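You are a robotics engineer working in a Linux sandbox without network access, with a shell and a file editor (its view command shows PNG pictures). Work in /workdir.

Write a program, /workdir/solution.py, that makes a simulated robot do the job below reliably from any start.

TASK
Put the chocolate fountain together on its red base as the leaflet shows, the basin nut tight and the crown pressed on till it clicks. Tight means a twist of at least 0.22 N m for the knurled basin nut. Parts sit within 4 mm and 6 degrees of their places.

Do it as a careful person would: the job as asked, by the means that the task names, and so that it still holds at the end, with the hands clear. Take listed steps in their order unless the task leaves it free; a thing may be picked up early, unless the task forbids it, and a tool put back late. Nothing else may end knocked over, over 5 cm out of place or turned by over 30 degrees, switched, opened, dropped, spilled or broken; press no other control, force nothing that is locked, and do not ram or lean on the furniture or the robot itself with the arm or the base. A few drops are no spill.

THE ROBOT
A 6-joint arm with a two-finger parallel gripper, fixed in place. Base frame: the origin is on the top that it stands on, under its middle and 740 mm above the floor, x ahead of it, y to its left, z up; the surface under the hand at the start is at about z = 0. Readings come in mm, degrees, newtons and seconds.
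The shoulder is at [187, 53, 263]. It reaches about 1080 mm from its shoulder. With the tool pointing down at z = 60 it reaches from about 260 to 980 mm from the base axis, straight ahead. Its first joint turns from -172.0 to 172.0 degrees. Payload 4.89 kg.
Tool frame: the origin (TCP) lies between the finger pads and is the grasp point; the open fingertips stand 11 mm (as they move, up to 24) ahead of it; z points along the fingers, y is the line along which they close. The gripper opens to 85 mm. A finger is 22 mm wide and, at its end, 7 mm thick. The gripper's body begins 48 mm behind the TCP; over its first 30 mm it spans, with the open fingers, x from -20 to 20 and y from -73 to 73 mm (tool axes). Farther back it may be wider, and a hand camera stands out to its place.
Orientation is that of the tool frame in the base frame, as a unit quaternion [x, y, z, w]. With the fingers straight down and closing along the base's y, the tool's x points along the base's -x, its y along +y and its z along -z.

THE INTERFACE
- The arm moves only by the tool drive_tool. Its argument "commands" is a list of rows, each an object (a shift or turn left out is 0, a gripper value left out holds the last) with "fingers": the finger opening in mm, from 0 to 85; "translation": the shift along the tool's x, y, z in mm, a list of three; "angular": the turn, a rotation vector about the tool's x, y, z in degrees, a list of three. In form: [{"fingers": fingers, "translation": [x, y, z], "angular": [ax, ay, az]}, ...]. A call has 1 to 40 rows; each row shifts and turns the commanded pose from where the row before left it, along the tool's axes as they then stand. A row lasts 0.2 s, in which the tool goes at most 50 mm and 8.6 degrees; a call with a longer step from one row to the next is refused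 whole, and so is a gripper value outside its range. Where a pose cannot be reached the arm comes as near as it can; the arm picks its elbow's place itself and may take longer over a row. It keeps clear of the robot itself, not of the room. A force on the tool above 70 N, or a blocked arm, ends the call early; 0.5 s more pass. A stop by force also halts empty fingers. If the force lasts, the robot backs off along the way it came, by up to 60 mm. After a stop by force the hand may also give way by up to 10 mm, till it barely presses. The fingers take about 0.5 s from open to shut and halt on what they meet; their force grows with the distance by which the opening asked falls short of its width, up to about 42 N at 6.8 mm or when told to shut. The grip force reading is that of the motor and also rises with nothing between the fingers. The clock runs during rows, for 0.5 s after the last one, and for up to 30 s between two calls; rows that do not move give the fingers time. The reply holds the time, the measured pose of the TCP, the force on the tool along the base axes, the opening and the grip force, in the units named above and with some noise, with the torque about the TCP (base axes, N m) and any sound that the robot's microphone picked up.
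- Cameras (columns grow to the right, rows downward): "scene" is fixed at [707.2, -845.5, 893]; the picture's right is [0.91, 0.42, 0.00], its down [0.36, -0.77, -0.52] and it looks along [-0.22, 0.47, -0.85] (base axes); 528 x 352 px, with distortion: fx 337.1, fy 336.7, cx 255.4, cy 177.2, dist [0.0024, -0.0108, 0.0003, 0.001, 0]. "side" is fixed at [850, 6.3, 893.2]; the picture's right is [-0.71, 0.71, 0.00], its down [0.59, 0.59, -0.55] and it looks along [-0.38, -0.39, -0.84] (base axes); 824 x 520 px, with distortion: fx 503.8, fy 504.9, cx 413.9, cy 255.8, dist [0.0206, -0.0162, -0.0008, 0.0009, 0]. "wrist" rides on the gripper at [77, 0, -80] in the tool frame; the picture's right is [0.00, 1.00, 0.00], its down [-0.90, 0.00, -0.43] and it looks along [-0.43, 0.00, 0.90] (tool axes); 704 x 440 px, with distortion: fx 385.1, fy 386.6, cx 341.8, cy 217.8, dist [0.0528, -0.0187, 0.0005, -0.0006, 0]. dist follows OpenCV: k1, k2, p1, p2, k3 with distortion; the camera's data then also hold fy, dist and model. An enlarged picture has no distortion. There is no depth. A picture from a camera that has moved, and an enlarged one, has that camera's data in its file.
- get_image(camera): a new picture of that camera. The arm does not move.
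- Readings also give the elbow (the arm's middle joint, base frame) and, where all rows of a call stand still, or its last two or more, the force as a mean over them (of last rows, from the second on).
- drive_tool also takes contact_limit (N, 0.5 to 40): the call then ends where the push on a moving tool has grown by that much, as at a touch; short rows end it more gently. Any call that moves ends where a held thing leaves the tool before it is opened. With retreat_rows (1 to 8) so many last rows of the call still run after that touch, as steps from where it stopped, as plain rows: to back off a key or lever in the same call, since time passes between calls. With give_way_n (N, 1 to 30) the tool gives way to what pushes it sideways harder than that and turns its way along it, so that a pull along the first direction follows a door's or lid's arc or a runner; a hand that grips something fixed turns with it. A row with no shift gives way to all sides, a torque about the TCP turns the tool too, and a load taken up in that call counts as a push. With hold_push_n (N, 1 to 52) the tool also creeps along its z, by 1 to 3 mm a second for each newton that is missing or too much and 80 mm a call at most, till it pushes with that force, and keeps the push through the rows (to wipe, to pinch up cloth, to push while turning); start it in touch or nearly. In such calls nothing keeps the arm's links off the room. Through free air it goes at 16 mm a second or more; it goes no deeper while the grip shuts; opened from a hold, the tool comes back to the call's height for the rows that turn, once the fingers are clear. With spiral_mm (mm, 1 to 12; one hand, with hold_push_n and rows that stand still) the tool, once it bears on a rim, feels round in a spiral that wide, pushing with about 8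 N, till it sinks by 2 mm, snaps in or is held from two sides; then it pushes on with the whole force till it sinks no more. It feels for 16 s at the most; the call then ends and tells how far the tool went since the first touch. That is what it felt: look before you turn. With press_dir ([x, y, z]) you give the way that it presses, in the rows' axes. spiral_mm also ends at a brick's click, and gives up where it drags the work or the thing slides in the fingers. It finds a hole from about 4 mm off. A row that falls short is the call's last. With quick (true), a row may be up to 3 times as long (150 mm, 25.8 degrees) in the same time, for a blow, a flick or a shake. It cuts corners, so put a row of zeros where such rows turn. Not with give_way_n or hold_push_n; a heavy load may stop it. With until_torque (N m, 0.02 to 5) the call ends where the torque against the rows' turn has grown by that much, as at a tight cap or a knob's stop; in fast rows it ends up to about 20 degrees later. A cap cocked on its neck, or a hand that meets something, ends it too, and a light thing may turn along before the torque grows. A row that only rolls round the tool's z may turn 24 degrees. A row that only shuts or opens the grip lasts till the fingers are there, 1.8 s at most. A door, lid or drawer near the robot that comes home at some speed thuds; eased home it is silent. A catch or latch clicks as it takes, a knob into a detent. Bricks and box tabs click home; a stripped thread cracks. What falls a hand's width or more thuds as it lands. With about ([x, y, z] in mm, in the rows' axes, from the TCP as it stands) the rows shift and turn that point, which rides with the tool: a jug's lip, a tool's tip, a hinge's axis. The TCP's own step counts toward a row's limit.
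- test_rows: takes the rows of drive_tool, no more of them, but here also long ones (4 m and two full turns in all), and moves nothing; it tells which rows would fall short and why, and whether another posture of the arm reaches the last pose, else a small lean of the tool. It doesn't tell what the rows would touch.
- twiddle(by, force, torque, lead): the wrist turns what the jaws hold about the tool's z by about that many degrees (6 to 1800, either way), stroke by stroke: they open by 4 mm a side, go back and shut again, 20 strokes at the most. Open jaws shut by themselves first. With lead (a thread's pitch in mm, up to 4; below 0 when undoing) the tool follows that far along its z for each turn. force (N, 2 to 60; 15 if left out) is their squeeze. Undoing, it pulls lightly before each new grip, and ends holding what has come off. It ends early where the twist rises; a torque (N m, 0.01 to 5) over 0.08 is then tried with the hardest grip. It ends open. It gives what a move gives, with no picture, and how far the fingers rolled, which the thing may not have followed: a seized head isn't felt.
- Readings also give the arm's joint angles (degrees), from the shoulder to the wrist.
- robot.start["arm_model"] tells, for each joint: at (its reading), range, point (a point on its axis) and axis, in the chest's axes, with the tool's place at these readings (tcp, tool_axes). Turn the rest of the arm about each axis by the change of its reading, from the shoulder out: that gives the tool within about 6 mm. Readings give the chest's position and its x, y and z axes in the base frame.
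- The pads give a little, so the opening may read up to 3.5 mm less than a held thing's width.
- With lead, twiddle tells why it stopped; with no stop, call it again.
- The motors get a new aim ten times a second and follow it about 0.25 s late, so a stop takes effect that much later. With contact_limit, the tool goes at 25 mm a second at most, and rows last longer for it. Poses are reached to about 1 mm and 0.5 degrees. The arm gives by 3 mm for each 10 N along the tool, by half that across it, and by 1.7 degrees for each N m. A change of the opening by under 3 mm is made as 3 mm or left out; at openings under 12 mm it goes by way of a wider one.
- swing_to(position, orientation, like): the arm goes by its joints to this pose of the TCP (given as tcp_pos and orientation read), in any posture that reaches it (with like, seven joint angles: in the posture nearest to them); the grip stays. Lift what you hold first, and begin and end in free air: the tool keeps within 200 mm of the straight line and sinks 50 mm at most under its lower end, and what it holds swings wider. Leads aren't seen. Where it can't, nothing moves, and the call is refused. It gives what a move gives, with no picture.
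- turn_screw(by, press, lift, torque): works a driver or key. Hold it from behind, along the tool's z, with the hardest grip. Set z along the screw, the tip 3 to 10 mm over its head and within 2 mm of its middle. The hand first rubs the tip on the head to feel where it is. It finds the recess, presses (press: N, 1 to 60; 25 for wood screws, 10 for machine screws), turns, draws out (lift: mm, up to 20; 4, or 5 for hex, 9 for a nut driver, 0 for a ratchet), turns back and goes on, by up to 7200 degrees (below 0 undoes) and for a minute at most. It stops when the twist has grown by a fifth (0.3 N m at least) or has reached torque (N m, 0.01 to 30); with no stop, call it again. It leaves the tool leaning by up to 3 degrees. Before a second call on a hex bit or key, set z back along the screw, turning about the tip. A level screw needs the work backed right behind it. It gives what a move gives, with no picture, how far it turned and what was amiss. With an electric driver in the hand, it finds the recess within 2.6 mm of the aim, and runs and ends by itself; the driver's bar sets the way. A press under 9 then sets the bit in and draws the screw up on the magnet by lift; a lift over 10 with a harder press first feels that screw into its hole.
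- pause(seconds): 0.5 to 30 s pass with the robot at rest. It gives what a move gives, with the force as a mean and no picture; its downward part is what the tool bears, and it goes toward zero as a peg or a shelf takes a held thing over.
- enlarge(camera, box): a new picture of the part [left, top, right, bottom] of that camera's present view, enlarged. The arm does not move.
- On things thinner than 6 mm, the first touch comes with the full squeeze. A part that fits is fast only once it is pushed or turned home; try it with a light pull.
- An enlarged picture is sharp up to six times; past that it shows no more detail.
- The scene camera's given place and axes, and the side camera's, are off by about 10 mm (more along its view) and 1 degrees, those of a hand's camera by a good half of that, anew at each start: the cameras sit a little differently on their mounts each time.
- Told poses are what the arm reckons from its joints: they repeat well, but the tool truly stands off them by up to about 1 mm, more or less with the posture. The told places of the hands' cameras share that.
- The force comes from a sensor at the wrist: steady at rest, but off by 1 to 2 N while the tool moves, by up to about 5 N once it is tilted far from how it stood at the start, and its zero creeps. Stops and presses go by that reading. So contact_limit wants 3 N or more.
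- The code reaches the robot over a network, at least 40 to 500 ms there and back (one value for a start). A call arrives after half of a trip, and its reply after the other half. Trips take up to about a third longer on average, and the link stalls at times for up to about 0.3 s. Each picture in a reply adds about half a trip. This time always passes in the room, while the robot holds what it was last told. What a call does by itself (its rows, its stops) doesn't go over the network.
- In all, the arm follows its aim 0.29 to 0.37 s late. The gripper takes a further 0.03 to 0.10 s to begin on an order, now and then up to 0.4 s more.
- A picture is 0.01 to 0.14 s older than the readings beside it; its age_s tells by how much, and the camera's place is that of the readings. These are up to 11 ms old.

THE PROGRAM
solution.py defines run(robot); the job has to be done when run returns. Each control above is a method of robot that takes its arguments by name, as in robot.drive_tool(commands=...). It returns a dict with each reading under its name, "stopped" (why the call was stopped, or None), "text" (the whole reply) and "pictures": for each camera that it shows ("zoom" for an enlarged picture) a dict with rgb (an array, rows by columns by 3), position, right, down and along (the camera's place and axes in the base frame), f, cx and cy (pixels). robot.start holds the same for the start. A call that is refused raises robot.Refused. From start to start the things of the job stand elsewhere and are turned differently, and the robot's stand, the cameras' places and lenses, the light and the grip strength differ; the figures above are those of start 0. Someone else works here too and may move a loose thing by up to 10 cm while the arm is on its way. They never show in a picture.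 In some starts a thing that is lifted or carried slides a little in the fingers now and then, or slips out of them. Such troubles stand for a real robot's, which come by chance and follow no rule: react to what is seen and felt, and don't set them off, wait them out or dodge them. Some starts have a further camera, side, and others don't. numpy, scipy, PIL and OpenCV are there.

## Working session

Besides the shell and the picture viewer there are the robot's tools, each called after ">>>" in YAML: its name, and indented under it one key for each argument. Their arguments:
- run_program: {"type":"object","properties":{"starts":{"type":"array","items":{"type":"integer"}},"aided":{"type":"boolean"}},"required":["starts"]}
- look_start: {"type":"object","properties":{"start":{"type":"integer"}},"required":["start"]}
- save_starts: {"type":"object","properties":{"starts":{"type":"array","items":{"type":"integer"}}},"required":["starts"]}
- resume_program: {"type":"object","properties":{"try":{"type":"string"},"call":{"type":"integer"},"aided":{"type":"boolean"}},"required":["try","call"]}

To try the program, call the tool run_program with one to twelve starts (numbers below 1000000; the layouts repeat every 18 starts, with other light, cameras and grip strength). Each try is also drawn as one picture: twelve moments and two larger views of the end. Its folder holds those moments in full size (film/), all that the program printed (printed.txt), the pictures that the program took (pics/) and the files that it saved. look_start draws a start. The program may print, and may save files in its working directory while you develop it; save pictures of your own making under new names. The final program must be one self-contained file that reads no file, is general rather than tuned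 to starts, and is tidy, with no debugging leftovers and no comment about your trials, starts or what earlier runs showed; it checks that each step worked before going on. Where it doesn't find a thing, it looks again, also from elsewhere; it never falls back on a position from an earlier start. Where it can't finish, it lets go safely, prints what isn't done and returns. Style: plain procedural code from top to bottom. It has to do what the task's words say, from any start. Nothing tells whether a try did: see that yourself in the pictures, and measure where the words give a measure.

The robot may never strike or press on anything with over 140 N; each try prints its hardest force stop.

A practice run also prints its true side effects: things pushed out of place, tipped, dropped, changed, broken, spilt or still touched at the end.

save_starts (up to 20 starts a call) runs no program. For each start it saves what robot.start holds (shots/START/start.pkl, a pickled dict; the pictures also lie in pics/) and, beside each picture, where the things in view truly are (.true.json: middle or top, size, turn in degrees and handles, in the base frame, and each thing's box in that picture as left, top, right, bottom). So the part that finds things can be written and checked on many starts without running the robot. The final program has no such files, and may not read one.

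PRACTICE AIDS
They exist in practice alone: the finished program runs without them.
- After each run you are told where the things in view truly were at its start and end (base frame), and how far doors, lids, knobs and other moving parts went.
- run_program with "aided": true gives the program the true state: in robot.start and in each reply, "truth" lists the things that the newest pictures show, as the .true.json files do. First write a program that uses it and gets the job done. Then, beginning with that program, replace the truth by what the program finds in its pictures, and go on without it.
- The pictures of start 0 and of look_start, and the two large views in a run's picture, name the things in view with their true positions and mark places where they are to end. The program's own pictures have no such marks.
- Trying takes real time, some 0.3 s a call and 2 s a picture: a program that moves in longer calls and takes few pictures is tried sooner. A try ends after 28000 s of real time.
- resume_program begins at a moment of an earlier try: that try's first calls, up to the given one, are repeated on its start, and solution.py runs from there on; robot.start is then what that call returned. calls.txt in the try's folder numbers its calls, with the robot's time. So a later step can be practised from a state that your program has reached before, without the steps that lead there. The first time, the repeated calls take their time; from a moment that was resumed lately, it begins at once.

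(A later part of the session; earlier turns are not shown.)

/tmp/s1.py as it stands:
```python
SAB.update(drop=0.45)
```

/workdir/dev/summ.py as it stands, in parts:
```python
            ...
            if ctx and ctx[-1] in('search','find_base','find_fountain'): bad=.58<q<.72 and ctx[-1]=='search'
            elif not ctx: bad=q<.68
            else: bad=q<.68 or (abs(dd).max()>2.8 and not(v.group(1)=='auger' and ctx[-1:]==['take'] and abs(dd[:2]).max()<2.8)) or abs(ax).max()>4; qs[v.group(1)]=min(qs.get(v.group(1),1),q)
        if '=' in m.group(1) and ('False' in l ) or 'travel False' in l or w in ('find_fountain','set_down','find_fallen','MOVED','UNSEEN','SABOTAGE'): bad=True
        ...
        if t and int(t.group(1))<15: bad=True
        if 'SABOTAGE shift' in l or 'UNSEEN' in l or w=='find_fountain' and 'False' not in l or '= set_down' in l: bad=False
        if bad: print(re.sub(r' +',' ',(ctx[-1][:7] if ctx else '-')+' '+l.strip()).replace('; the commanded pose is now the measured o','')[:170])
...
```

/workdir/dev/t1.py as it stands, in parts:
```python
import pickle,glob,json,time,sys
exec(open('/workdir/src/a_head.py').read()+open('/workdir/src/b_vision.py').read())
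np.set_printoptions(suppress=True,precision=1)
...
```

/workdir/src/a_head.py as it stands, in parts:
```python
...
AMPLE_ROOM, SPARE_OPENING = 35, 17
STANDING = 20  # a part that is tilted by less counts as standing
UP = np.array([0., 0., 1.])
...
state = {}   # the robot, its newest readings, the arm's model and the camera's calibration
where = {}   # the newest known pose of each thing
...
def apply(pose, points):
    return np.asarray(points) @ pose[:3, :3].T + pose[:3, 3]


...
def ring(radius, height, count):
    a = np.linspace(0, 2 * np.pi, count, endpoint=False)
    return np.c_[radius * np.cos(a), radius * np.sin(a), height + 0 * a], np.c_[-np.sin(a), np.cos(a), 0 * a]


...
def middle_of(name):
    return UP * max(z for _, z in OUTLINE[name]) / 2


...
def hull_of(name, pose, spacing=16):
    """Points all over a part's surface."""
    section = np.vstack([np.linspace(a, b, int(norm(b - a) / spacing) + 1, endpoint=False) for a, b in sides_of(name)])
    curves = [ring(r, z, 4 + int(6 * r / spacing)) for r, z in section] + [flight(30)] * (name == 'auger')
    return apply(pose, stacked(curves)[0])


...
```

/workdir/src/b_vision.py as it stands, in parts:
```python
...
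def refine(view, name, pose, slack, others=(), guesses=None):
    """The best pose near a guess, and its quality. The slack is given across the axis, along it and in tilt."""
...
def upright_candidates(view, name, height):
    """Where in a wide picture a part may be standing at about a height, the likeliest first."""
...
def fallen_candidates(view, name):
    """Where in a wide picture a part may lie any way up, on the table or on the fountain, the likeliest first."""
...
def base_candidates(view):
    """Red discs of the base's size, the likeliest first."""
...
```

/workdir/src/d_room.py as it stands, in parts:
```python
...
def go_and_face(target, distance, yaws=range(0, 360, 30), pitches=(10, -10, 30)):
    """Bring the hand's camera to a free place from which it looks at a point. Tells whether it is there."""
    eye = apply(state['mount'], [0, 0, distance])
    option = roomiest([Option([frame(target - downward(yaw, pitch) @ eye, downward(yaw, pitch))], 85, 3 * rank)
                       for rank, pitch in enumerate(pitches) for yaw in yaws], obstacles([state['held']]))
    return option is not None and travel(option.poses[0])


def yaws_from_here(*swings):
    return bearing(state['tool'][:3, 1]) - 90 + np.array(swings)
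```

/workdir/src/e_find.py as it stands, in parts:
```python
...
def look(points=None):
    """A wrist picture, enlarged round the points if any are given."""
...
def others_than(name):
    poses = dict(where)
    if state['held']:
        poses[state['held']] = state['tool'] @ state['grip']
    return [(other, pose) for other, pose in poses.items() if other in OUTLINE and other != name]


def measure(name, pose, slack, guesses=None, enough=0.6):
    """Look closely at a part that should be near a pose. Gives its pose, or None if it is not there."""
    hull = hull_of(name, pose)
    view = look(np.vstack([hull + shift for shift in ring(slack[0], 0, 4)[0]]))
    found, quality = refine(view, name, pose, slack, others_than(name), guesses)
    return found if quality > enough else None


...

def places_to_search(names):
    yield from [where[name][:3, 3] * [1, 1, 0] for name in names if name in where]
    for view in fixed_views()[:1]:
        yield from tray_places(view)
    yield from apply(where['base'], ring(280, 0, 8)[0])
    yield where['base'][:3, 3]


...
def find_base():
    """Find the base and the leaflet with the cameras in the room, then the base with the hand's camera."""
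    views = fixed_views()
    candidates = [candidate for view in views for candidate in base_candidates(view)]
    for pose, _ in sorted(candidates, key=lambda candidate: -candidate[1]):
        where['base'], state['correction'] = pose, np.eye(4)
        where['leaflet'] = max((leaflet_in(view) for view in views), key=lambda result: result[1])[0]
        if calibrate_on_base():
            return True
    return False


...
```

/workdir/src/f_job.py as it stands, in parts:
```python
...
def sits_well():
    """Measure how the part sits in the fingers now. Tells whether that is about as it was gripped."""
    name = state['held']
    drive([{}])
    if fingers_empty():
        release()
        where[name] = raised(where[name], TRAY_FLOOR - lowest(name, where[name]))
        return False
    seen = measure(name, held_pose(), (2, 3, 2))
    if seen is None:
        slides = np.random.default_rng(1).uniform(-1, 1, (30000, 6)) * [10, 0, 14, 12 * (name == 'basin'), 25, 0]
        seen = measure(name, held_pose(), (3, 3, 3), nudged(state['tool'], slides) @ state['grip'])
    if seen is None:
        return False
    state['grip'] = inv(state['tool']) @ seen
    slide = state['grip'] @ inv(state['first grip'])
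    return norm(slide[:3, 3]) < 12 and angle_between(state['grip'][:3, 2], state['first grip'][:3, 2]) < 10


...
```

```bash
cd /workdir && python3 dev/summ.py 21 | grep -v "it sank and"
```

```text
===== 021_start19 ['The fountain is assembled.']
line_up 69.9 >> {'heard': 'thud'} [542.1, -358.0, 209.6] F [-0.4, -0.4, -0.2] gap 22.0
line_up 69.9 SABOTAGE drop basin [ 542.1 -358. 209.6]
line_up 71.4 travel False [ 536. -334. 156.] room 25 j [-35. 26. 104. 135. 127. -6.] gap 0.0
- 71.4 = line_up False
find_on 79.3 v26 basin q 0.44 [ 495.9 -375.9 56.1] ax [1.2 0.3] yaw -0 d [ 0.4 0.4 -3.9] | true [541.0, -531.0] z [-4.0, 63.0] tilt 8 yaw 132.0
find_on 79.3 v27 basin q 0.42 [ 495.8 -376. 56.3] ax [1.3 0.1] yaw -0 d [ 0.3 0.2 -3.7] | true [541.0, -531.0] z [-4.0, 63.0] tilt 8 yaw 132.0
find_on 83.0 v28 basin q 0.52 [ 494.8 -376.2 55.6] ax [-0.1 -0. ] yaw -0 d [-0.7 0.1 -4.4] | true [541.0, -531.0] z [-4.0, 63.0] tilt 8 yaw 132.0
find_on 83.0 v29 basin q 0.48 [ 494.8 -376.3 55.8] ax [-0.1 0.1] yaw -0 d [-0.7 -0. -4.2] | true [541.0, -531.0] z [-4.0, 63.0] tilt 8 yaw 132.0
find_on 92.0 v30 basin q 0.46 [ 494.9 -376.4 55.2] ax [-0.1 0. ] yaw -0 d [-0.6 -0.1 -4.8] | true [541.0, -531.0] z [-4.0, 63.0] tilt 8 yaw 132.0
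find_on 92.0 v31 basin q 0.42 [ 495. -376.4 55.4] ax [-0.2 -0. ] yaw -0 d [-0.5 -0.2 -4.6] | true [541.0, -531.0] z [-4.0, 63.0] tilt 8 yaw 132.0
- 92.0 = find_on_fountain False
find_fa 94.7 find_fallen basin
find_fa 94.7 v34 basin q 0.92 [ 541.1 -529.3 11.4] ax [ 0.6 -7.6] yaw 56 d [0.2 0.3 1.6] | true [541.0, -531.0] z [-4.0, 63.0] tilt 8 yaw 132.0
find_fa 94.7 v35 basin q 0.13 [ 491.6 -376.3 49.7] ax [2.6 1.9] yaw -29 d [-0.6 -1.8 -0.6] | true [541.0, -531.0] z [-4.0, 63.0] tilt 8 yaw 132.0
find_fa 94.7 v36 basin q 0.28 [ 546.6 -518.3 51.6] ax [8.4 0.5] yaw 30 d [-0.6 -8.2 2.5] | true [541.0, -531.0] z [-4.0, 63.0] tilt 8 yaw 132.0
find_fa 94.7 v37 basin q 0.00 [ 347. -684. 99.7] ax [50. 0.8] yaw 54 d [0. 0. 0.] | true [541.0, -531.0] z [-4.0, 63.0] tilt 8 yaw 132.0
find_fa 94.7 v38 basin q 0.32 [ 568.7 -553. 70.2] ax [-22.1 19.9] yaw 93 d [ 4.1 -0.7 0.9] | true [541.0, -531.0] z [-4.0, 63.0] tilt 8 yaw 132.0
find_fa 94.7 v39 basin q 0.00 [ 360.9 -716. 41.7] ax [-35.7 15.4] yaw 31 d [0. 0. 0.] | true [541.0, -531.0] z [-4.0, 63.0] tilt 8 yaw 132.0
find_fa 102.4 v40 basin q 0.97 [ 541.1 -529.4 11.4] ax [ 0.3 -7.1] yaw 56 d [ 0. -0.1 -0. ] | true [541.0, -531.0] z [-4.0, 63.0] tilt 8 yaw 132.0
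search 102.4 = find_fallen True
take 107.7 v41 basin q 0.95 [ 540.8 -529. 11.2] ax [ 0.1 -7.8] yaw 56 d [-0.3 0.3 -0.2] | true [541.0, -531.0] z [-4.0, 63.0] tilt 8 yaw 132.0
take 112.1 v42 basin q 0.94 [ 540.7 -528.9 11.4] ax [ 0.1 -7.9] yaw 56 d [-0.1 0.2 0.2] | true [541.0, -531.0] z [-4.0, 63.0] tilt 8 yaw 132.0
take 116.7 v43 basin q 0.95 [ 540.5 -526.9 45.6] ax [-1.3 -6.5] yaw 56 d [-0.3 1.5 -1.2] | true [541.0, -528.0] z [32.0, 95.0] tilt 7 yaw 129.0
line_up 524.6 >> {'heard': 'thud'} [518.2, -219.7, 300.4] F [0.0, 2.1, -0.5] gap 68.4
line_up 524.6 SABOTAGE drop medium tier [ 518.2 -219.7 300.4]
line_up 526.3 travel False [ 492. -366. 267.] room 25 j [ -28. 2. 124. 148. 117. -133.] gap 0.0
- 526.3 = line_up False
search 531.3 v106 medium tier q 0.68 [ 531.2 -160.8 6.6] ax [-0.1 3.4] yaw -0 d [ 0.2 -3.6 4.6] | true [531.0, -161.0] z [4.0, 44.0] tilt 5 yaw 92.0
search 531.3 MOVED medium tier 67
take 537.0 v108 medium tier q 1.00 [ 530.9 -162.3 9.1] ax [0.1 5.4] yaw -0 d [-0.4 -1.5 2.5] | true [531.0, -161.0] z [4.0, 44.0] tilt 5 yaw 92.0
take 541.4 v109 medium tier q 0.99 [ 530.7 -162.4 9. ] ax [0.2 5.4] yaw -0 d [-0.2 -0.1 -0.2] | true [531.0, -161.0] z [4.0, 44.0] tilt 5 yaw 92.0
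take 546.6 v110 medium tier q 0.98 [ 530.5 -162.8 42.9] ax [0.2 5.4] yaw -0 d [-0.4 -0.3 -0.5] | true [531.0, -161.0] z [37.0, 78.0] tilt 5 yaw 92.0
line_up 628.6 SABOTAGE drop crown [ 413.5 -163.8 212.2]
line_up 630.5 travel False [ 494. -404. 253.] room 25 j [-45. -7. 133. 126. 90. -0.] gap 0.0
- 630.5 = line_up False
   minq {'basin': 0.0, 'base': 0.89, 'nut': 0.8, 'auger': 0.85, 'tower': 0.87, 'large': 0.95, 'mediu': 0.89, 'small': 0.92, 'crown': 0.98}
===== 021_start20 ['The fountain is assembled.']
line_up 80.7 v26 basin q 0.91 [ 459.7 -482.4 117.1] ax [-1.2 1.3] yaw -15 d [ 0.1 -2.4 -2.9] | true [459.0, -482.0] z [113.0, 155.0] tilt 2 yaw 81.0
search 483.7 v80 crown q 0.66 [ 404.5 -247.9 6.5] ax [0.2 0.1] yaw -0 d [-0.9 0.9 -4.5] | true [405.0, -247.0] z [4.0, 25.0] tilt 0 yaw -168.0
line_up 555.8 >> {'heard': 'thud'} [481.1, -419.7, 298.9] F [-0.8, 0.1, -3.1] gap 62.0
line_up 555.8 SABOTAGE drop small tier [ 481.1 -419.7 298.9]
line_up 557.7 travel False [ 474. -445. 268.] room 25 j [-44. 20. 96. 115. 125. -89.] gap 0.0
- 557.7 = line_up False
find_on 567.0 v97 small tier q 0.11 [ 467.7 -449.2 172.8] ax [1.3 1.3] yaw -15 d [ 0.3 0.7 15.5] | true [558.0, -273.0] z [4.0, 34.0] tilt 180 yaw -86.0
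find_on 567.0 v98 small tier q 0.24 [ 472. -459.6 175.9] ax [-5.8 13.3] yaw -14 d [ 4.5 -9.7 18.6] | true [558.0, -273.0] z [4.0, 34.0] tilt 180 yaw -86.0
find_on 571.0 v99 small tier q 0.17 [ 470. -449. 172.9] ax [-1. 0.8] yaw -15 d [ 2.6 0.9 15.6] | true [558.0, -273.0] z [4.0, 34.0] tilt 180 yaw -86.0
find_on 571.0 v100 small tier q 0.21 [ 473.7 -453.1 164.9] ax [-4.1 12.3] yaw -14 d [ 6.3 -3.2 7.6] | true [558.0, -273.0] z [4.0, 34.0] tilt 180 yaw -86.0
find_on 580.7 v101 small tier q 0.18 [ 466. -447.8 173.1] ax [ 0.1 -0.7] yaw -15 d [-1.4 2.1 15.8] | true [558.0, -273.0] z [4.0, 34.0] tilt 180 yaw -86.0
find_on 580.7 v102 small tier q 0.21 [ 474.7 -451.5 164.3] ax [-18.8 -4.1] yaw -17 d [ 7.3 -1.6 7. ] | true [558.0, -273.0] z [4.0, 34.0] tilt 180 yaw -86.0
- 580.7 = find_on_fountain False
find_fa 583.7 find_fallen small tier
find_fa 583.7 v105 small tier q 0.90 [ 476.9 -558. 47.1] ax [-8.7 53.9] yaw 49 d [ 2.6 -4.7 2.2] | true [558.0, -273.0] z [4.0, 34.0] tilt 180 yaw -86.0
find_fa 583.7 v106 small tier q 0.22 [ 551.7 -419.5 93.2] ax [-49.7 -21.4] yaw 11 d [-1.2 -0. -4.7] | true [558.0, -273.0] z [4.0, 34.0] tilt 180 yaw -86.0
find_fa 583.7 v107 small tier q 0.00 [ 265.2 -775.9 35.8] ax [44.6 0.9] yaw 49 d [0. 0. 0.] | true [558.0, -273.0] z [4.0, 34.0] tilt 180 yaw -86.0
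find_fa 583.7 v108 small tier q 0.00 [ 528.8 -472.9 39.6] ax [-52.1 13. ] yaw 11 d [0. 0. 0.] | true [558.0, -273.0] z [4.0, 34.0] tilt 180 yaw -86.0
find_fa 583.7 v109 small tier q 0.00 [ 516. -504.8 43.6] ax [-45.7 31.9] yaw 19 d [0. 0. 0.] | true [558.0, -273.0] z [4.0, 34.0] tilt 180 yaw -86.0
search 603.1 = find_fallen True
take 620.0 v113 small tier q 0.18 [ 562.1 -273.3 70.1] ax [-2.8 -1.6] yaw -60 d [ 3.4 -0.4 0.4] | true [560.0, -268.0] z [25.0, 70.0] tilt 171 yaw -79.0
take 620.0 v114 small tier q 0.28 [ 560.1 -271.3 61.3] ax [-6.7 -0.6] yaw -61 d [ 1.1 0.5 -8. ] | true [560.0, -268.0] z [25.0, 70.0] tilt 171 yaw -79.0
- 620.0 = take False
set_dow 620.0 set_down
find_fa 643.8 find_fallen small tier
find_fa 643.8 v117 small tier q 0.07 [ 611.7 -330.2 43.2] ax [54.1 -8.7] yaw 108 d [4.7 1.4 5.8] | true [632.0, -26.0] z [0.0, 46.0] tilt 12 yaw -119.0
find_fa 643.8 v118 small tier q 0.63 [ 643.4 -245.2 40.1] ax [50.3 -0. ] yaw 140 d [0.7 0.1 0.4] | true [632.0, -26.0] z [0.0, 46.0] tilt 12 yaw -119.0
find_fa 643.8 v119 small tier q 0.66 [650.3 66.5 38. ] ax [-51.9 -0. ] yaw -140 d [-4. 0.1 -4. ] | true [632.0, -26.0] z [0.0, 46.0] tilt 12 yaw -119.0
find_fa 643.8 v120 small tier q 0.65 [ 650.6 -358.6 37. ] ax [-52. -0.] yaw 121 d [-1.1 4.5 -2.2] | true [632.0, -26.0] z [0.0, 46.0] tilt 12 yaw -119.0
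find_fa 643.8 v121 small tier q 0.36 [ 403.6 -239.7 7.6] ax [11.1 3.6] yaw 58 d [-5. 2.4 -2.4] | true [632.0, -26.0] z [0.0, 46.0] tilt 12 yaw -119.0
find_fa 643.8 v122 small tier q 0.00 [ 609.8 -370. 43.8] ax [-50.3 -2.1] yaw 124 d [0. 0. 0.] | true [632.0, -26.0] z [0.0, 46.0] tilt 12 yaw -119.0
find_fa 658.6 v123 small tier q 0.20 [ 631. -244.2 44.7] ax [55.3 -0.2] yaw 123 d [-12.5 1. 4.5] | true [632.0, -26.0] z [0.0, 46.0] tilt 12 yaw -119.0
find_fa 663.1 v124 small tier q 0.66 [654.5 74.7 37.8] ax [-53.6 0. ] yaw -134 d [ 4.3 8.2 -0.2] | true [632.0, -26.0] z [0.0, 46.0] tilt 12 yaw -119.0
search 663.1 = find_fallen True
take 668.8 v125 small tier q 0.08 [650.7 83. 51.7] ax [-52.4 0.4] yaw -139 d [-3.8 8.3 13.9] | true [632.0, -26.0] z [0.0, 46.0] tilt 12 yaw -119.0
- 671.1 = take False
find_fa 674.9 find_fallen small tier
find_fa 674.9 v128 small tier q 0.94 [630.7 -29.8 9.6] ax [ 6.8 10.5] yaw 151 d [-0.5 -1.4 -3.8] | true [632.0, -26.0] z [0.0, 46.0] tilt 12 yaw -119.0
find_fa 674.9 v129 small tier q 0.37 [421.1 292.2 34.7] ax [ -0.1 -43.4] yaw -63 d [-4.4 0.6 -5.3] | true [632.0, -26.0] z [0.0, 46.0] tilt 12 yaw -119.0
find_fa 674.9 v130 small tier q 0.56 [719.1 289.8 44.5] ax [ -0.1 -42.9] yaw -112 d [-2.6 -0.5 3.7] | true [632.0, -26.0] z [0.0, 46.0] tilt 12 yaw -119.0
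find_fa 674.9 v131 small tier q 0.42 [456.3 292.2 41.3] ax [ -1.1 -43.1] yaw -68 d [-3.9 -0.2 1.5] | true [632.0, -26.0] z [0.0, 46.0] tilt 12 yaw -119.0
find_fa 674.9 v132 small tier q 0.60 [703. 292.5 41.2] ax [ 0.2 -43. ] yaw -107 d [5.5 0. 2.9] | true [632.0, -26.0] z [0.0, 46.0] tilt 12 yaw -119.0
find_fa 674.9 v133 small tier q 0.19 [651.8 68.4 33.8] ax [56.5 -0.6] yaw -121 d [ 1.3 -1.3 -5.2] | true [632.0, -26.0] z [0.0, 46.0] tilt 12 yaw -119.0
find_fa 689.9 v134 small tier q 0.97 [630.3 -29.2 9.2] ax [ 6.8 10.4] yaw 151 d [-0.4 0.6 -0.4] | true [632.0, -26.0] z [0.0, 46.0] tilt 12 yaw -119.0
search 689.9 = find_fallen True
take 694.9 v135 small tier q 0.87 [630.8 -29.1 8.8] ax [ 6.9 10.6] yaw 151 d [ 0.4 0.1 -0.4] | true [632.0, -26.0] z [0.0, 46.0] tilt 12 yaw -119.0
take 699.7 v136 small tier q 0.96 [630.9 -28.9 8.8] ax [ 6.8 10.5] yaw 151 d [0.1 0.3 0. ] | true [632.0, -26.0] z [0.0, 46.0] tilt 12 yaw -119.0
take 705.1 v137 small tier q 0.97 [631. -28.4 43.5] ax [ 6.8 10.5] yaw 151 d [-0.1 0.1 0.2] | true [632.0, -25.0] z [34.0, 81.0] tilt 12 yaw -119.0
   minq {'basin': 0.87, 'base': 0.84, 'nut': 0.75, 'auger': 0.78, 'tower': 0.72, 'large': 0.87, 'mediu': 0.83, 'small': 0.0, 'crown': 0.78}
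===== 021_start21 ['The fountain is assembled.']
take 129.3 v34 nut q 0.00 [ 331.7 -619.5 2.9] ax [-0. -0.] yaw 0 d [0. 0. 0.] | true [376.0, -677.0] z [4.0, 21.0] tilt 0 yaw 91.0
- 132.1 = take False
search 134.8 MOVED nut 72
line_up 402.1 >> {'heard': 'thud, thud'} [402.6, -400.2, 298.9] F [-0.3, 0.2, 0.0] gap 43.6
line_up 402.1 SABOTAGE drop auger [ 402.6 -400.2 298.9]
line_up 404.1 travel False [ 410. -373. 220.] room 30 j [ -64. 6. 105. 111. 90. -125.] gap 0.0
- 404.1 = line_up False
find_on 413.3 v59 auger q 0.15 [ 392.5 -401.4 79.5] ax [-0.6 0.1] yaw 137 d [-2.1 -2.6 -2.5] | true [387.0, -537.0] z [-2.0, 23.0] tilt 90 yaw -95.0
find_on 413.3 v60 auger q 0.22 [ 401.3 -413.4 75.3] ax [-8.7 7.6] yaw -21 d [ 6.8 -14.6 -6.7] | true [387.0, -537.0] z [-2.0, 23.0] tilt 90 yaw -95.0
find_on 425.1 v61 auger q 0.21 [ 398. -398.4 81. ] ax [-1. -1.2] yaw 89 d [ 3.4 0.3 -1. ] | true [387.0, -537.0] z [-2.0, 23.0] tilt 90 yaw -95.0
find_on 425.1 v62 auger q 0.28 [ 410.6 -396.3 69.7] ax [-8.2 0.7] yaw -103 d [ 16. 2.4 -12.3] | true [387.0, -537.0] z [-2.0, 23.0] tilt 90 yaw -95.0
find_on 431.4 v63 auger q 0.21 [ 397.7 -399.6 75.1] ax [-0.7 0.5] yaw 165 d [ 3.1 -0.8 -6.9] | true [387.0, -537.0] z [-2.0, 23.0] tilt 90 yaw -95.0
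find_on 431.4 v64 auger q 0.25 [ 399.9 -385. 75.2] ax [ -3.2 -14.2] yaw -161 d [ 5.4 13.8 -6.8] | true [387.0, -537.0] z [-2.0, 23.0] tilt 90 yaw -95.0
- 431.4 = find_on_fountain False
find_fa 436.7 find_fallen auger
find_fa 436.7 v66 auger q 0.65 [ 413.3 -369.2 177.3] ax [-10.6 -16.4] yaw 40 d [ 1.2 -0. 1.1] | true [387.0, -537.0] z [-2.0, 23.0] tilt 90 yaw -95.0
find_fa 436.7 v67 auger q 0.66 [ 398.7 -386.3 111.5] ax [ -8.1 -16.2] yaw 140 d [ 1. -0.1 -1.3] | true [387.0, -537.0] z [-2.0, 23.0] tilt 90 yaw -95.0
find_fa 436.7 v68 auger q 0.51 [ 418. -228. 127.1] ax [-7.2 11.7] yaw -17 d [ 1.3 -2.7 14.5] | true [387.0, -537.0] z [-2.0, 23.0] tilt 90 yaw -95.0
find_fa 436.7 v69 auger q 0.39 [ 189.5 -254.5 17.9] ax [ 12.3 -55.6] yaw -174 d [ 4.6 -22.2 2.4] | true [387.0, -537.0] z [-2.0, 23.0] tilt 90 yaw -95.0
find_fa 436.7 v70 auger q 0.34 [ 211.8 -379.1 23.4] ax [-13.2 55.3] yaw 171 d [4.3 0.9 6.5] | true [387.0, -537.0] z [-2.0, 23.0] tilt 90 yaw -95.0
find_fa 436.7 v71 auger q 0.43 [ 365.1 -428. 17.9] ax [19.4 22.6] yaw 90 d [-7.7 -8.2 10. ] | true [387.0, -537.0] z [-2.0, 23.0] tilt 90 yaw -95.0
find_fa 469.9 v72 auger q 0.36 [ 410.7 -390.9 156.8] ax [-10.1 -5.7] yaw 64 d [ -2.6 -21.7 -20.5] | true [387.0, -537.0] z [-2.0, 23.0] tilt 90 yaw -95.0
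find_fa 475.3 v73 auger q 0.33 [ 395.1 -389.9 108.5] ax [ -9.9 -16. ] yaw 121 d [-3.6 -3.6 -3. ] | true [387.0, -537.0] z [-2.0, 23.0] tilt 90 yaw -95.0
search 475.3 = find_fallen False
find_fa 482.4 find_fallen auger
find_fa 482.4 v79 auger q 0.43 [466.3 -31. 134.1] ax [ 1.7 -6.7] yaw -62 d [-6. 1.2 17.1] | true [387.0, -537.0] z [-2.0, 23.0] tilt 90 yaw -95.0
find_fa 482.4 v80 auger q 0.00 [191.2 -83.3 95.6] ax [-35.7 -11.8] yaw -98 d [0. 0. 0.] | true [387.0, -537.0] z [-2.0, 23.0] tilt 90 yaw -95.0
find_fa 482.4 v81 auger q 0.22 [116.1 8.5 20.3] ax [ -6.5 -56.4] yaw -8 d [-0.2 23.4 0.1] | true [387.0, -537.0] z [-2.0, 23.0] tilt 90 yaw -95.0
find_fa 482.4 v82 auger q 0.00 [188.7 -42.7 95.7] ax [-35.3 -6.7] yaw -168 d [0. 0. 0.] | true [387.0, -537.0] z [-2.0, 23.0] tilt 90 yaw -95.0
find_fa 482.4 v83 auger q 0.36 [ 40.2 -56.1 63.6] ax [-43.9 -5. ] yaw -6 d [-5.3 -5.6 -8.9] | true [387.0, -537.0] z [-2.0, 23.0] tilt 90 yaw -95.0
find_fa 482.4 v84 auger q 0.16 [132.8 24.8 31.7] ax [-15.8 -53.3] yaw -25 d [-4.7 2.5 8.1] | true [387.0, -537.0] z [-2.0, 23.0] tilt 90 yaw -95.0
search 482.4 = find_fallen False
find_fa 519.4 find_fallen auger
find_fa 519.4 v87 auger q 0.85 [ 442.9 -541. 12. ] ax [-57.1 5. ] yaw -95 d [-1.6 0.7 -4.2] | true [387.0, -537.0] z [-2.0, 23.0] tilt 90 yaw -95.0
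find_fa 519.4 v88 auger q 0.00 [ 313.8 -808.4 94.3] ax [-28.5 -23.1] yaw -48 d [0. 0. 0.] | true [387.0, -537.0] z [-2.0, 23.0] tilt 90 yaw -95.0
find_fa 519.4 v89 auger q 0.49 [ 455. -565.5 114.7] ax [-11.3 11.7] yaw -152 d [0.1 0.1 3. ] | true [387.0, -537.0] z [-2.0, 23.0] tilt 90 yaw -95.0
find_fa 519.4 v90 auger q 0.68 [ 310.7 -529.3 11.6] ax [57.1 -5. ] yaw -95 d [-17.4 1.4 -2.2] | true [387.0, -537.0] z [-2.0, 23.0] tilt 90 yaw -95.0
find_fa 519.4 v91 auger q 0.76 [ 440.4 -541.2 13.8] ax [-57.1 5.1] yaw -100 d [19.9 -0.2 -8.5] | true [387.0, -537.0] z [-2.0, 23.0] tilt 90 yaw -95.0
find_fa 519.4 v92 auger q 0.25 [ 219.4 -460.7 16.7] ax [ 6.7 -56.9] yaw 8 d [-2.2 16.8 0.5] | true [387.0, -537.0] z [-2.0, 23.0] tilt 90 yaw -95.0
find_fa 550.5 v93 auger q 0.76 [ 442.1 -540.8 11.4] ax [-57.1 5.2] yaw -95 d [-0.8 0.2 -0.6] | true [387.0, -537.0] z [-2.0, 23.0] tilt 90 yaw -95.0
search 550.5 = find_fallen True
take 559.0 v94 auger q 0.80 [ 442. -541.1 11.4] ax [-57.1 5. ] yaw -95 d [-0.1 -0.2 0. ] | true [387.0, -537.0] z [-2.0, 23.0] tilt 90 yaw -95.0
take 565.4 v95 auger q 0.83 [ 441.9 -541.1 11. ] ax [-57.1 5. ] yaw -95 d [-0.1 -0. -0.4] | true [387.0, -537.0] z [-2.0, 23.0] tilt 90 yaw -95.0
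take 572.5 v96 auger q 0.83 [ 441.8 -541.6 46.1] ax [-57. 5.7] yaw -96 d [ 0.4 0.8 -0. ] | true [387.0, -537.0] z [33.0, 58.0] tilt 90 yaw -96.0
set_dow 572.5 set_down
set_dow 581.8 travel True [ 512. -138. 112.] room 9 j [-12. 44. 93. 78. 138. 157.] gap 20.8
line_up 737.9 SABOTAGE drop large tier [ 388.2 -402.5 265.3]
line_up 740.0 travel False [ 389. -400. 266.] room 25 j [-82. 7. 113. 108. 57. 68.] gap 0.0
- 740.0 = line_up False
line_up 837.5 >> {'heard': 'thud'} [415.2, -282.0, 299.6] F [-0.6, 0.1, -0.9] gap 62.0
line_up 837.5 SABOTAGE drop small tier [ 415.2 -282. 299.6]
line_up 839.5 travel False [ 389. -397. 268.] room 25 j [-75. -12. 130. 119. 56. 92.] gap 0.0
- 839.5 = line_up False
find_fa 845.3 find_fallen small tier
find_fa 845.3 v151 small tier q 0.66 [ 214.5 -345.3 35.5] ax [43. 6.4] yaw 23 d [-0.9 -0.3 -3.5] | true [400.0, -241.0] z [-5.0, 63.0] tilt 24 yaw 59.0
find_fa 845.3 v152 small tier q 0.59 [ 217.7 -383.6 32.6] ax [43. 6.4] yaw 30 d [-3.3 2.8 -5.4] | true [400.0, -241.0] z [-5.0, 63.0] tilt 24 yaw 59.0
find_fa 845.3 v153 small tier q 0.30 [ 225.5 -364. 32.2] ax [44. 3.7] yaw 26 d [ 5.5 1. -1.5] | true [400.0, -241.0] z [-5.0, 63.0] tilt 24 yaw 59.0
find_fa 845.3 v154 small tier q 0.58 [ 239.6 -427.8 35.4] ax [43.8 6.3] yaw 38 d [-1.6 1.4 -0.8] | true [400.0, -241.0] z [-5.0, 63.0] tilt 24 yaw 59.0
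find_fa 845.3 v155 small tier q 0.09 [173.1 -71.1 41.6] ax [43.3 0.8] yaw -25 d [ 0.5 -6.3 4.3] | true [400.0, -241.0] z [-5.0, 63.0] tilt 24 yaw 59.0
find_fa 845.3 v156 small tier q 0.98 [ 401.2 -233.6 15.8] ax [ -1.5 -23.2] yaw 50 d [-4.3 -2.1 -7.4] | true [400.0, -241.0] z [-5.0, 63.0] tilt 24 yaw 59.0
find_fa 869.5 v157 small tier q 0.10 [ 211. -344.5 30. ] ax [50.4 7.3] yaw 28 d [-3.6 0.8 -5.5] | true [400.0, -241.0] z [-5.0, 63.0] tilt 24 yaw 59.0
find_fa 874.0 v158 small tier q 0.97 [ 400.8 -233.9 16.1] ax [ -1.5 -23.2] yaw 50 d [-0.4 -0.3 0.2] | true [400.0, -241.0] z [-5.0, 63.0] tilt 24 yaw 59.0
search 874.0 = find_fallen True
take 882.9 v159 small tier q 0.99 [ 400.6 -234. 15.9] ax [ -1.6 -23.3] yaw 50 d [-0.2 -0.1 -0.2] | true [400.0, -241.0] z [-5.0, 63.0] tilt 24 yaw 59.0
take 888.4 v160 small tier q 0.97 [ 400.6 -234. 15.8] ax [ -1.6 -23.3] yaw 50 d [ 0. 0. -0.] | true [400.0, -241.0] z [-5.0, 63.0] tilt 24 yaw 59.0
take 894.5 v161 small tier q 0.92 [ 400.3 -233.5 51.1] ax [ -1.6 -23.1] yaw 50 d [-0.3 1.3 -0. ] | true [400.0, -240.0] z [30.0, 98.0] tilt 24 yaw 60.0
set_dow 894.5 set_down
line_up 986.2 >> {'heard': 'thud'} [383.8, -304.6, 269.7] F [-0.4, 0.6, -0.3] gap 73.6
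line_up 986.2 SABOTAGE drop crown [ 383.8 -304.6 269.7]
line_up 988.4 travel False [ 366. -404. 253.] room 25 j [-61. -3. 120. 116. 90. 83.] gap 0.0
- 988.4 = line_up False
search 994.0 MOVED crown 75
   minq {'basin': 0.83, 'base': 0.83, 'nut': 0.0, 'auger': 0.0, 'tower': 0.82, 'large': 0.91, 'mediu': 0.87, 'small': 0.09, 'crown': 0.92}
```

```bash
cd /workdir && python3 - <<'EOF'
p='/workdir/src/e_find.py'; s=open(p).read()
a=s.index("def measure(name"); b=s.index("def places_to_search")
s=s[:a]+'''def closer_look(name, pose, slack, guesses=None):
    """The best pose for a part near a guess in an enlarged picture, and its quality."""
    hull = hull_of(name, pose)
    view = look(np.vstack([hull + shift for shift in ring(slack[0], 0, 4)[0]]))
    return refine(view, name, pose, slack, others_than(name), guesses)


def measure(name, pose, slack, guesses=None, enough=LIKELY):
    """The pose of a part that should be near a guess, or None if it is not there."""
    found, quality = closer_look(name, pose, slack, guesses)
    return found if quality > enough else None


def best_first(results, enough):
    return [pose for pose, quality in sorted(results, key=lambda result: -result[1]) if quality > enough]


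def find_standing(wide, name):
    """Look for a part that stands on the table in a wide picture. Tells whether it was found."""
    tried = [refine(wide, name, pose, (4, 2, 0), others_than(name)) for pose, _ in upright_candidates(wide, name, 0)]
    for pose in best_first(tried, 0.5)[:2]:
        pose = measure(name, pose, (3, 3, 0.5), enough=SURE)
        if pose is not None:
            where[name] = pose
            state['places'].setdefault(name, pose[:3, 3])
            return True
    return False


def find_fallen(wide, name):
    """Look for a part that lies any way up in a wide picture, and make sure of it from another side."""
    for pose in best_first([closer_look(name, pose, (4, 4, 6)) for pose, _ in fallen_candidates(wide, name)], LIKELY):
        if go_and_face(apply(pose, middle_of(name)), 260, yaws_from_here(-90, -60, 60, 90)):
            pose = measure(name, pose, (6, 6, 8), enough=SURE)
            if pose is not None:
                where[name] = pose
                return True
    return False


'''+s[b:]
s=s.replace('''    candidates = [candidate for view in views for candidate in base_candidates(view)]
    for pose, _ in sorted(candidates, key=lambda candidate: -candidate[1]):
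''','''    for pose in best_first([candidate for view in views for candidate in base_candidates(view)], 0):
''')
open(p,'w').write(s)
p='/workdir/src/a_head.py'; s=open(p).read()
s=s.replace("STANDING = 20 ","LIKELY, SURE = 0.6, 0.7  # shares of a part's edges that a picture has to show\nSTANDING = 20 ")
open(p,'w').write(s)
p='/workdir/src/f_job.py'; s=open(p).read()
s=s.replace('''        slides = np.random.default_rng(1).uniform(-1, 1, (30000, 6)) * [10, 0, 14, 12 * (name == 'basin'), 25, 0]
''','''        by_its_wall = state['gap'] < 10
        slides = np.random.default_rng(1).uniform(-1, 1, (30000, 6)) * [10, 0, 14, 15 * by_its_wall, 25, 0]
''')
open(p,'w').write(s)
p='/workdir/dev/summ.py'; s=open(p).read()
s=s.replace("            elif not ctx:","            elif ctx and ctx[-1]=='find_fallen': bad=q>.6\n            elif ctx and ctx[-1]=='find_on_fountain': bad=.5<q<.75\n            elif not ctx:")
s=s.replace("or '= set_down' in l:","or '= set_down' in l or 'travel False' in l and 'gap 0.0' in l or '= line_up False' in l or \"'thud'\" in l or 'it sank and' in l or w=='find_fallen' and not m.group(1):")
s=s.replace("abs(ax).max()>4;","abs(ax).max()>4 and 'tilt 0' in l;")
open(p,'w').write(s)
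EOF
echo "SAB.update(drop=1, only=('nut','tower','crown','large tier'), when=(0.25,0.8))" > /tmp/s1.py; dev/build.sh dev/sab.py /tmp/s1.py; awk 'length>120{print FILENAME": "FNR}' src/*.py
```

```text
1376 solution.py
```

>>> run_program:
  starts: [23,24,25,27]
  aided: true

```text
start 23: the program ran to its end; ended at 524 s after 228 calls; force stops 0; side effects: none; picture: runs/022_start23/film.png
truly, at the start (base frame, mm): fountain base middle [395.0, -439.0, 48.0], turned 160.0 degrees; fountain basin middle [467.0, -743.0, 22.0], turned 80.0 degrees; fountain auger middle [332.0, -713.0, 59.0], turned 80.0 degrees; fountain tower middle [323.0, -798.0, 72.0], turned 80.0 degrees; large fountain tier middle [360.0, -94.0, 19.0], turned 85.0 degrees; medium fountain tier middle [480.0, -224.0, 19.0], turned 85.0 degrees; small fountain tier middle [506.0, -91.0, 19.0], turned 85.0 degrees; knurled basin nut middle [354.0, -636.0, 13.0], turned 80.0 degrees; fountain crown middle [353.0, -202.0, 15.0], turned -100.0 degrees; chocolate fountain leaflet middle [110.0, -508.0, 133.0], turned 92.0 degrees; basin draining tray middle [428.0, -736.0, 7.0], turned 80.0 degrees; tier draining tray middle [415.0, -154.0, 6.0], turned 85.0 degrees
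truly, at the end (base frame, mm): fountain base middle [394.0, -435.0, 48.0], turned 159.0 degrees; fountain basin middle [394.0, -436.0, 78.0], turned 63.0 degrees; fountain auger middle [394.0, -436.0, 137.0], turned 68.0 degrees; fountain tower middle [331.0, -792.0, 72.0], turned 99.0 degrees; large fountain tier middle [360.0, -94.0, 19.0], turned 85.0 degrees; medium fountain tier middle [480.0, -224.0, 19.0], turned 85.0 degrees; small fountain tier middle [506.0, -91.0, 19.0], turned 85.0 degrees; knurled basin nut middle [394.0, -435.0, 72.0], turned 104.0 degrees; fountain crown middle [353.0, -202.0, 15.0], turned -100.0 degrees; chocolate fountain leaflet middle [110.0, -508.0, 133.0], turned 92.0 degrees; basin draining tray middle [428.0, -736.0, 7.0], turned 80.0 degrees
Not done: tower, large tier, medium tier, small tier, crown

start 24: the program ran to its end; ended at 3752 s after 568 calls; force stops 0; side effects: none; picture: runs/022_start24/film.png
truly, at the start (base frame, mm): fountain base middle [463.0, -416.0, 48.0], turned 80.0 degrees; fountain basin middle [511.0, -689.0, 22.0], turned 98.0 degrees; fountain auger middle [374.0, -702.0, 59.0], turned 98.0 degrees; fountain tower middle [391.0, -786.0, 72.0], turned 98.0 degrees; large fountain tier middle [434.0, -62.0, 19.0], turned 93.0 degrees; medium fountain tier middle [570.0, -174.0, 19.0], turned 93.0 degrees; small fountain tier middle [578.0, -39.0, 19.0], turned 93.0 degrees; knurled basin nut middle [371.0, -622.0, 13.0], turned 98.0 degrees; fountain crown middle [398.0, -223.0, 15.0], turned 146.0 degrees; chocolate fountain leaflet middle [157.0, -376.0, 133.0], turned 94.0 degrees
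truly, at the end (base frame, mm): fountain base middle [463.0, -416.0, 48.0], turned 80.0 degrees; fountain basin middle [463.0, -416.0, 78.0], turned 93.0 degrees; fountain auger middle [374.0, -702.0, 59.0], turned 98.0 degrees; fountain tower middle [391.0, -786.0, 72.0], turned 98.0 degrees; large fountain tier middle [434.0, -62.0, 19.0], turned 93.0 degrees; medium fountain tier middle [570.0, -174.0, 19.0], turned 93.0 degrees; small fountain tier middle [578.0, -39.0, 19.0], turned 93.0 degrees; knurled basin nut middle [462.0, -416.0, 73.0], turned -147.0 degrees; fountain crown middle [398.0, -223.0, 15.0], turned 146.0 degrees; chocolate fountain leaflet middle [157.0, -376.0, 133.0], turned 94.0 degrees
Not done: nut, auger, tower, large tier, medium tier, small tier, crown

start 25: the program ran to its end; ended at 1226 s after 575 calls; force stops 0; side effects: none; picture: runs/022_start25/film.png
truly, at the start (base frame, mm): fountain base middle [428.0, -447.0, 48.0], turned -143.0 degrees; fountain basin middle [508.0, -705.0, 22.0], turned 93.0 degrees; fountain auger middle [370.0, -706.0, 59.0], turned 93.0 degrees; fountain tower middle [380.0, -791.0, 72.0], turned 93.0 degrees; large fountain tier middle [437.0, -122.0, 19.0], turned 84.0 degrees; medium fountain tier middle [553.0, -256.0, 19.0], turned 84.0 degrees; small fountain tier middle [583.0, -124.0, 19.0], turned 84.0 degrees; knurled basin nut middle [374.0, -626.0, 13.0], turned 93.0 degrees; fountain crown middle [391.0, -272.0, 15.0], turned 94.0 degrees; chocolate fountain leaflet middle [166.0, -403.0, 133.0], turned 94.0 degrees; basin draining tray middle [468.0, -707.0, 7.0], turned 93.0 degrees; tier draining tray middle [490.0, -184.0, 6.0], turned 84.0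 degrees
truly, at the end (base frame, mm): fountain base middle [427.0, -444.0, 48.0], turned -150.0 degrees; fountain basin middle [427.0, -445.0, 78.0], turned 71.0 degrees; fountain auger middle [427.0, -444.0, 137.0], turned 119.0 degrees; fountain tower middle [427.0, -445.0, 132.0], turned -33.0 degrees; large fountain tier middle [427.0, -445.0, 110.0], turned 39.0 degrees; medium fountain tier middle [427.0, -445.0, 142.0], turned 39.0 degrees; small fountain tier middle [427.0, -445.0, 172.0], turned 53.0 degrees; knurled basin nut middle [427.0, -444.0, 72.0], turned 46.0 degrees; fountain crown middle [400.0, -341.0, 11.0], turned -107.0 degrees; chocolate fountain leaflet middle [166.0, -403.0, 133.0], turned 94.0 degrees; tier draining tray middle [490.0, -184.0, 6.0], turned 84.0 degrees
Not done: crown

start 27: the program ran to its end; ended at 766 s after 373 calls; force stops 0; side effects: none; picture: runs/022_start27/film.png
truly, at the start (base frame, mm): fountain base middle [431.0, -417.0, 48.0], turned 164.0 degrees; fountain basin middle [501.0, -692.0, 22.0], turned 93.0 degrees; fountain auger middle [363.0, -694.0, 59.0], turned 93.0 degrees; fountain tower middle [373.0, -779.0, 72.0], turned 93.0 degrees; large fountain tier middle [441.0, -196.0, 19.0], turned -86.0 degrees; medium fountain tier middle [589.0, -197.0, 19.0], turned 23.0 degrees; small fountain tier middle [591.0, -80.0, 19.0], turned 89.0 degrees; knurled basin nut middle [366.0, -614.0, 13.0], turned 93.0 degrees; fountain crown middle [531.0, 13.0, 11.0], turned -179.0 degrees; chocolate fountain leaflet middle [183.0, -463.0, 133.0], turned 91.0 degrees; tier draining tray middle [505.0, -149.0, 6.0], turned 89.0 degrees
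truly, at the end (base frame, mm): fountain base middle [430.0, -414.0, 48.0], turned 163.0 degrees; fountain basin middle [429.0, -415.0, 78.0], turned 78.0 degrees; fountain auger middle [430.0, -415.0, 137.0], turned 73.0 degrees; fountain tower middle [429.0, -415.0, 132.0], turned 81.0 degrees; large fountain tier middle [429.0, -415.0, 109.0], turned -95.0 degrees; medium fountain tier middle [429.0, -414.0, 142.0], turned 8.0 degrees; small fountain tier middle [429.0, -415.0, 172.0], turned 57.0 degrees; knurled basin nut middle [430.0, -414.0, 72.0], turned 137.0 degrees; fountain crown middle [429.0, -415.0, 202.0], turned 177.0 degrees; chocolate fountain leaflet middle [183.0, -463.0, 133.0], turned 91.0 degrees; basin draining tray middle [461.0, -694.0, 7.0], turned 93.0 degrees
The fountain is assembled.
```

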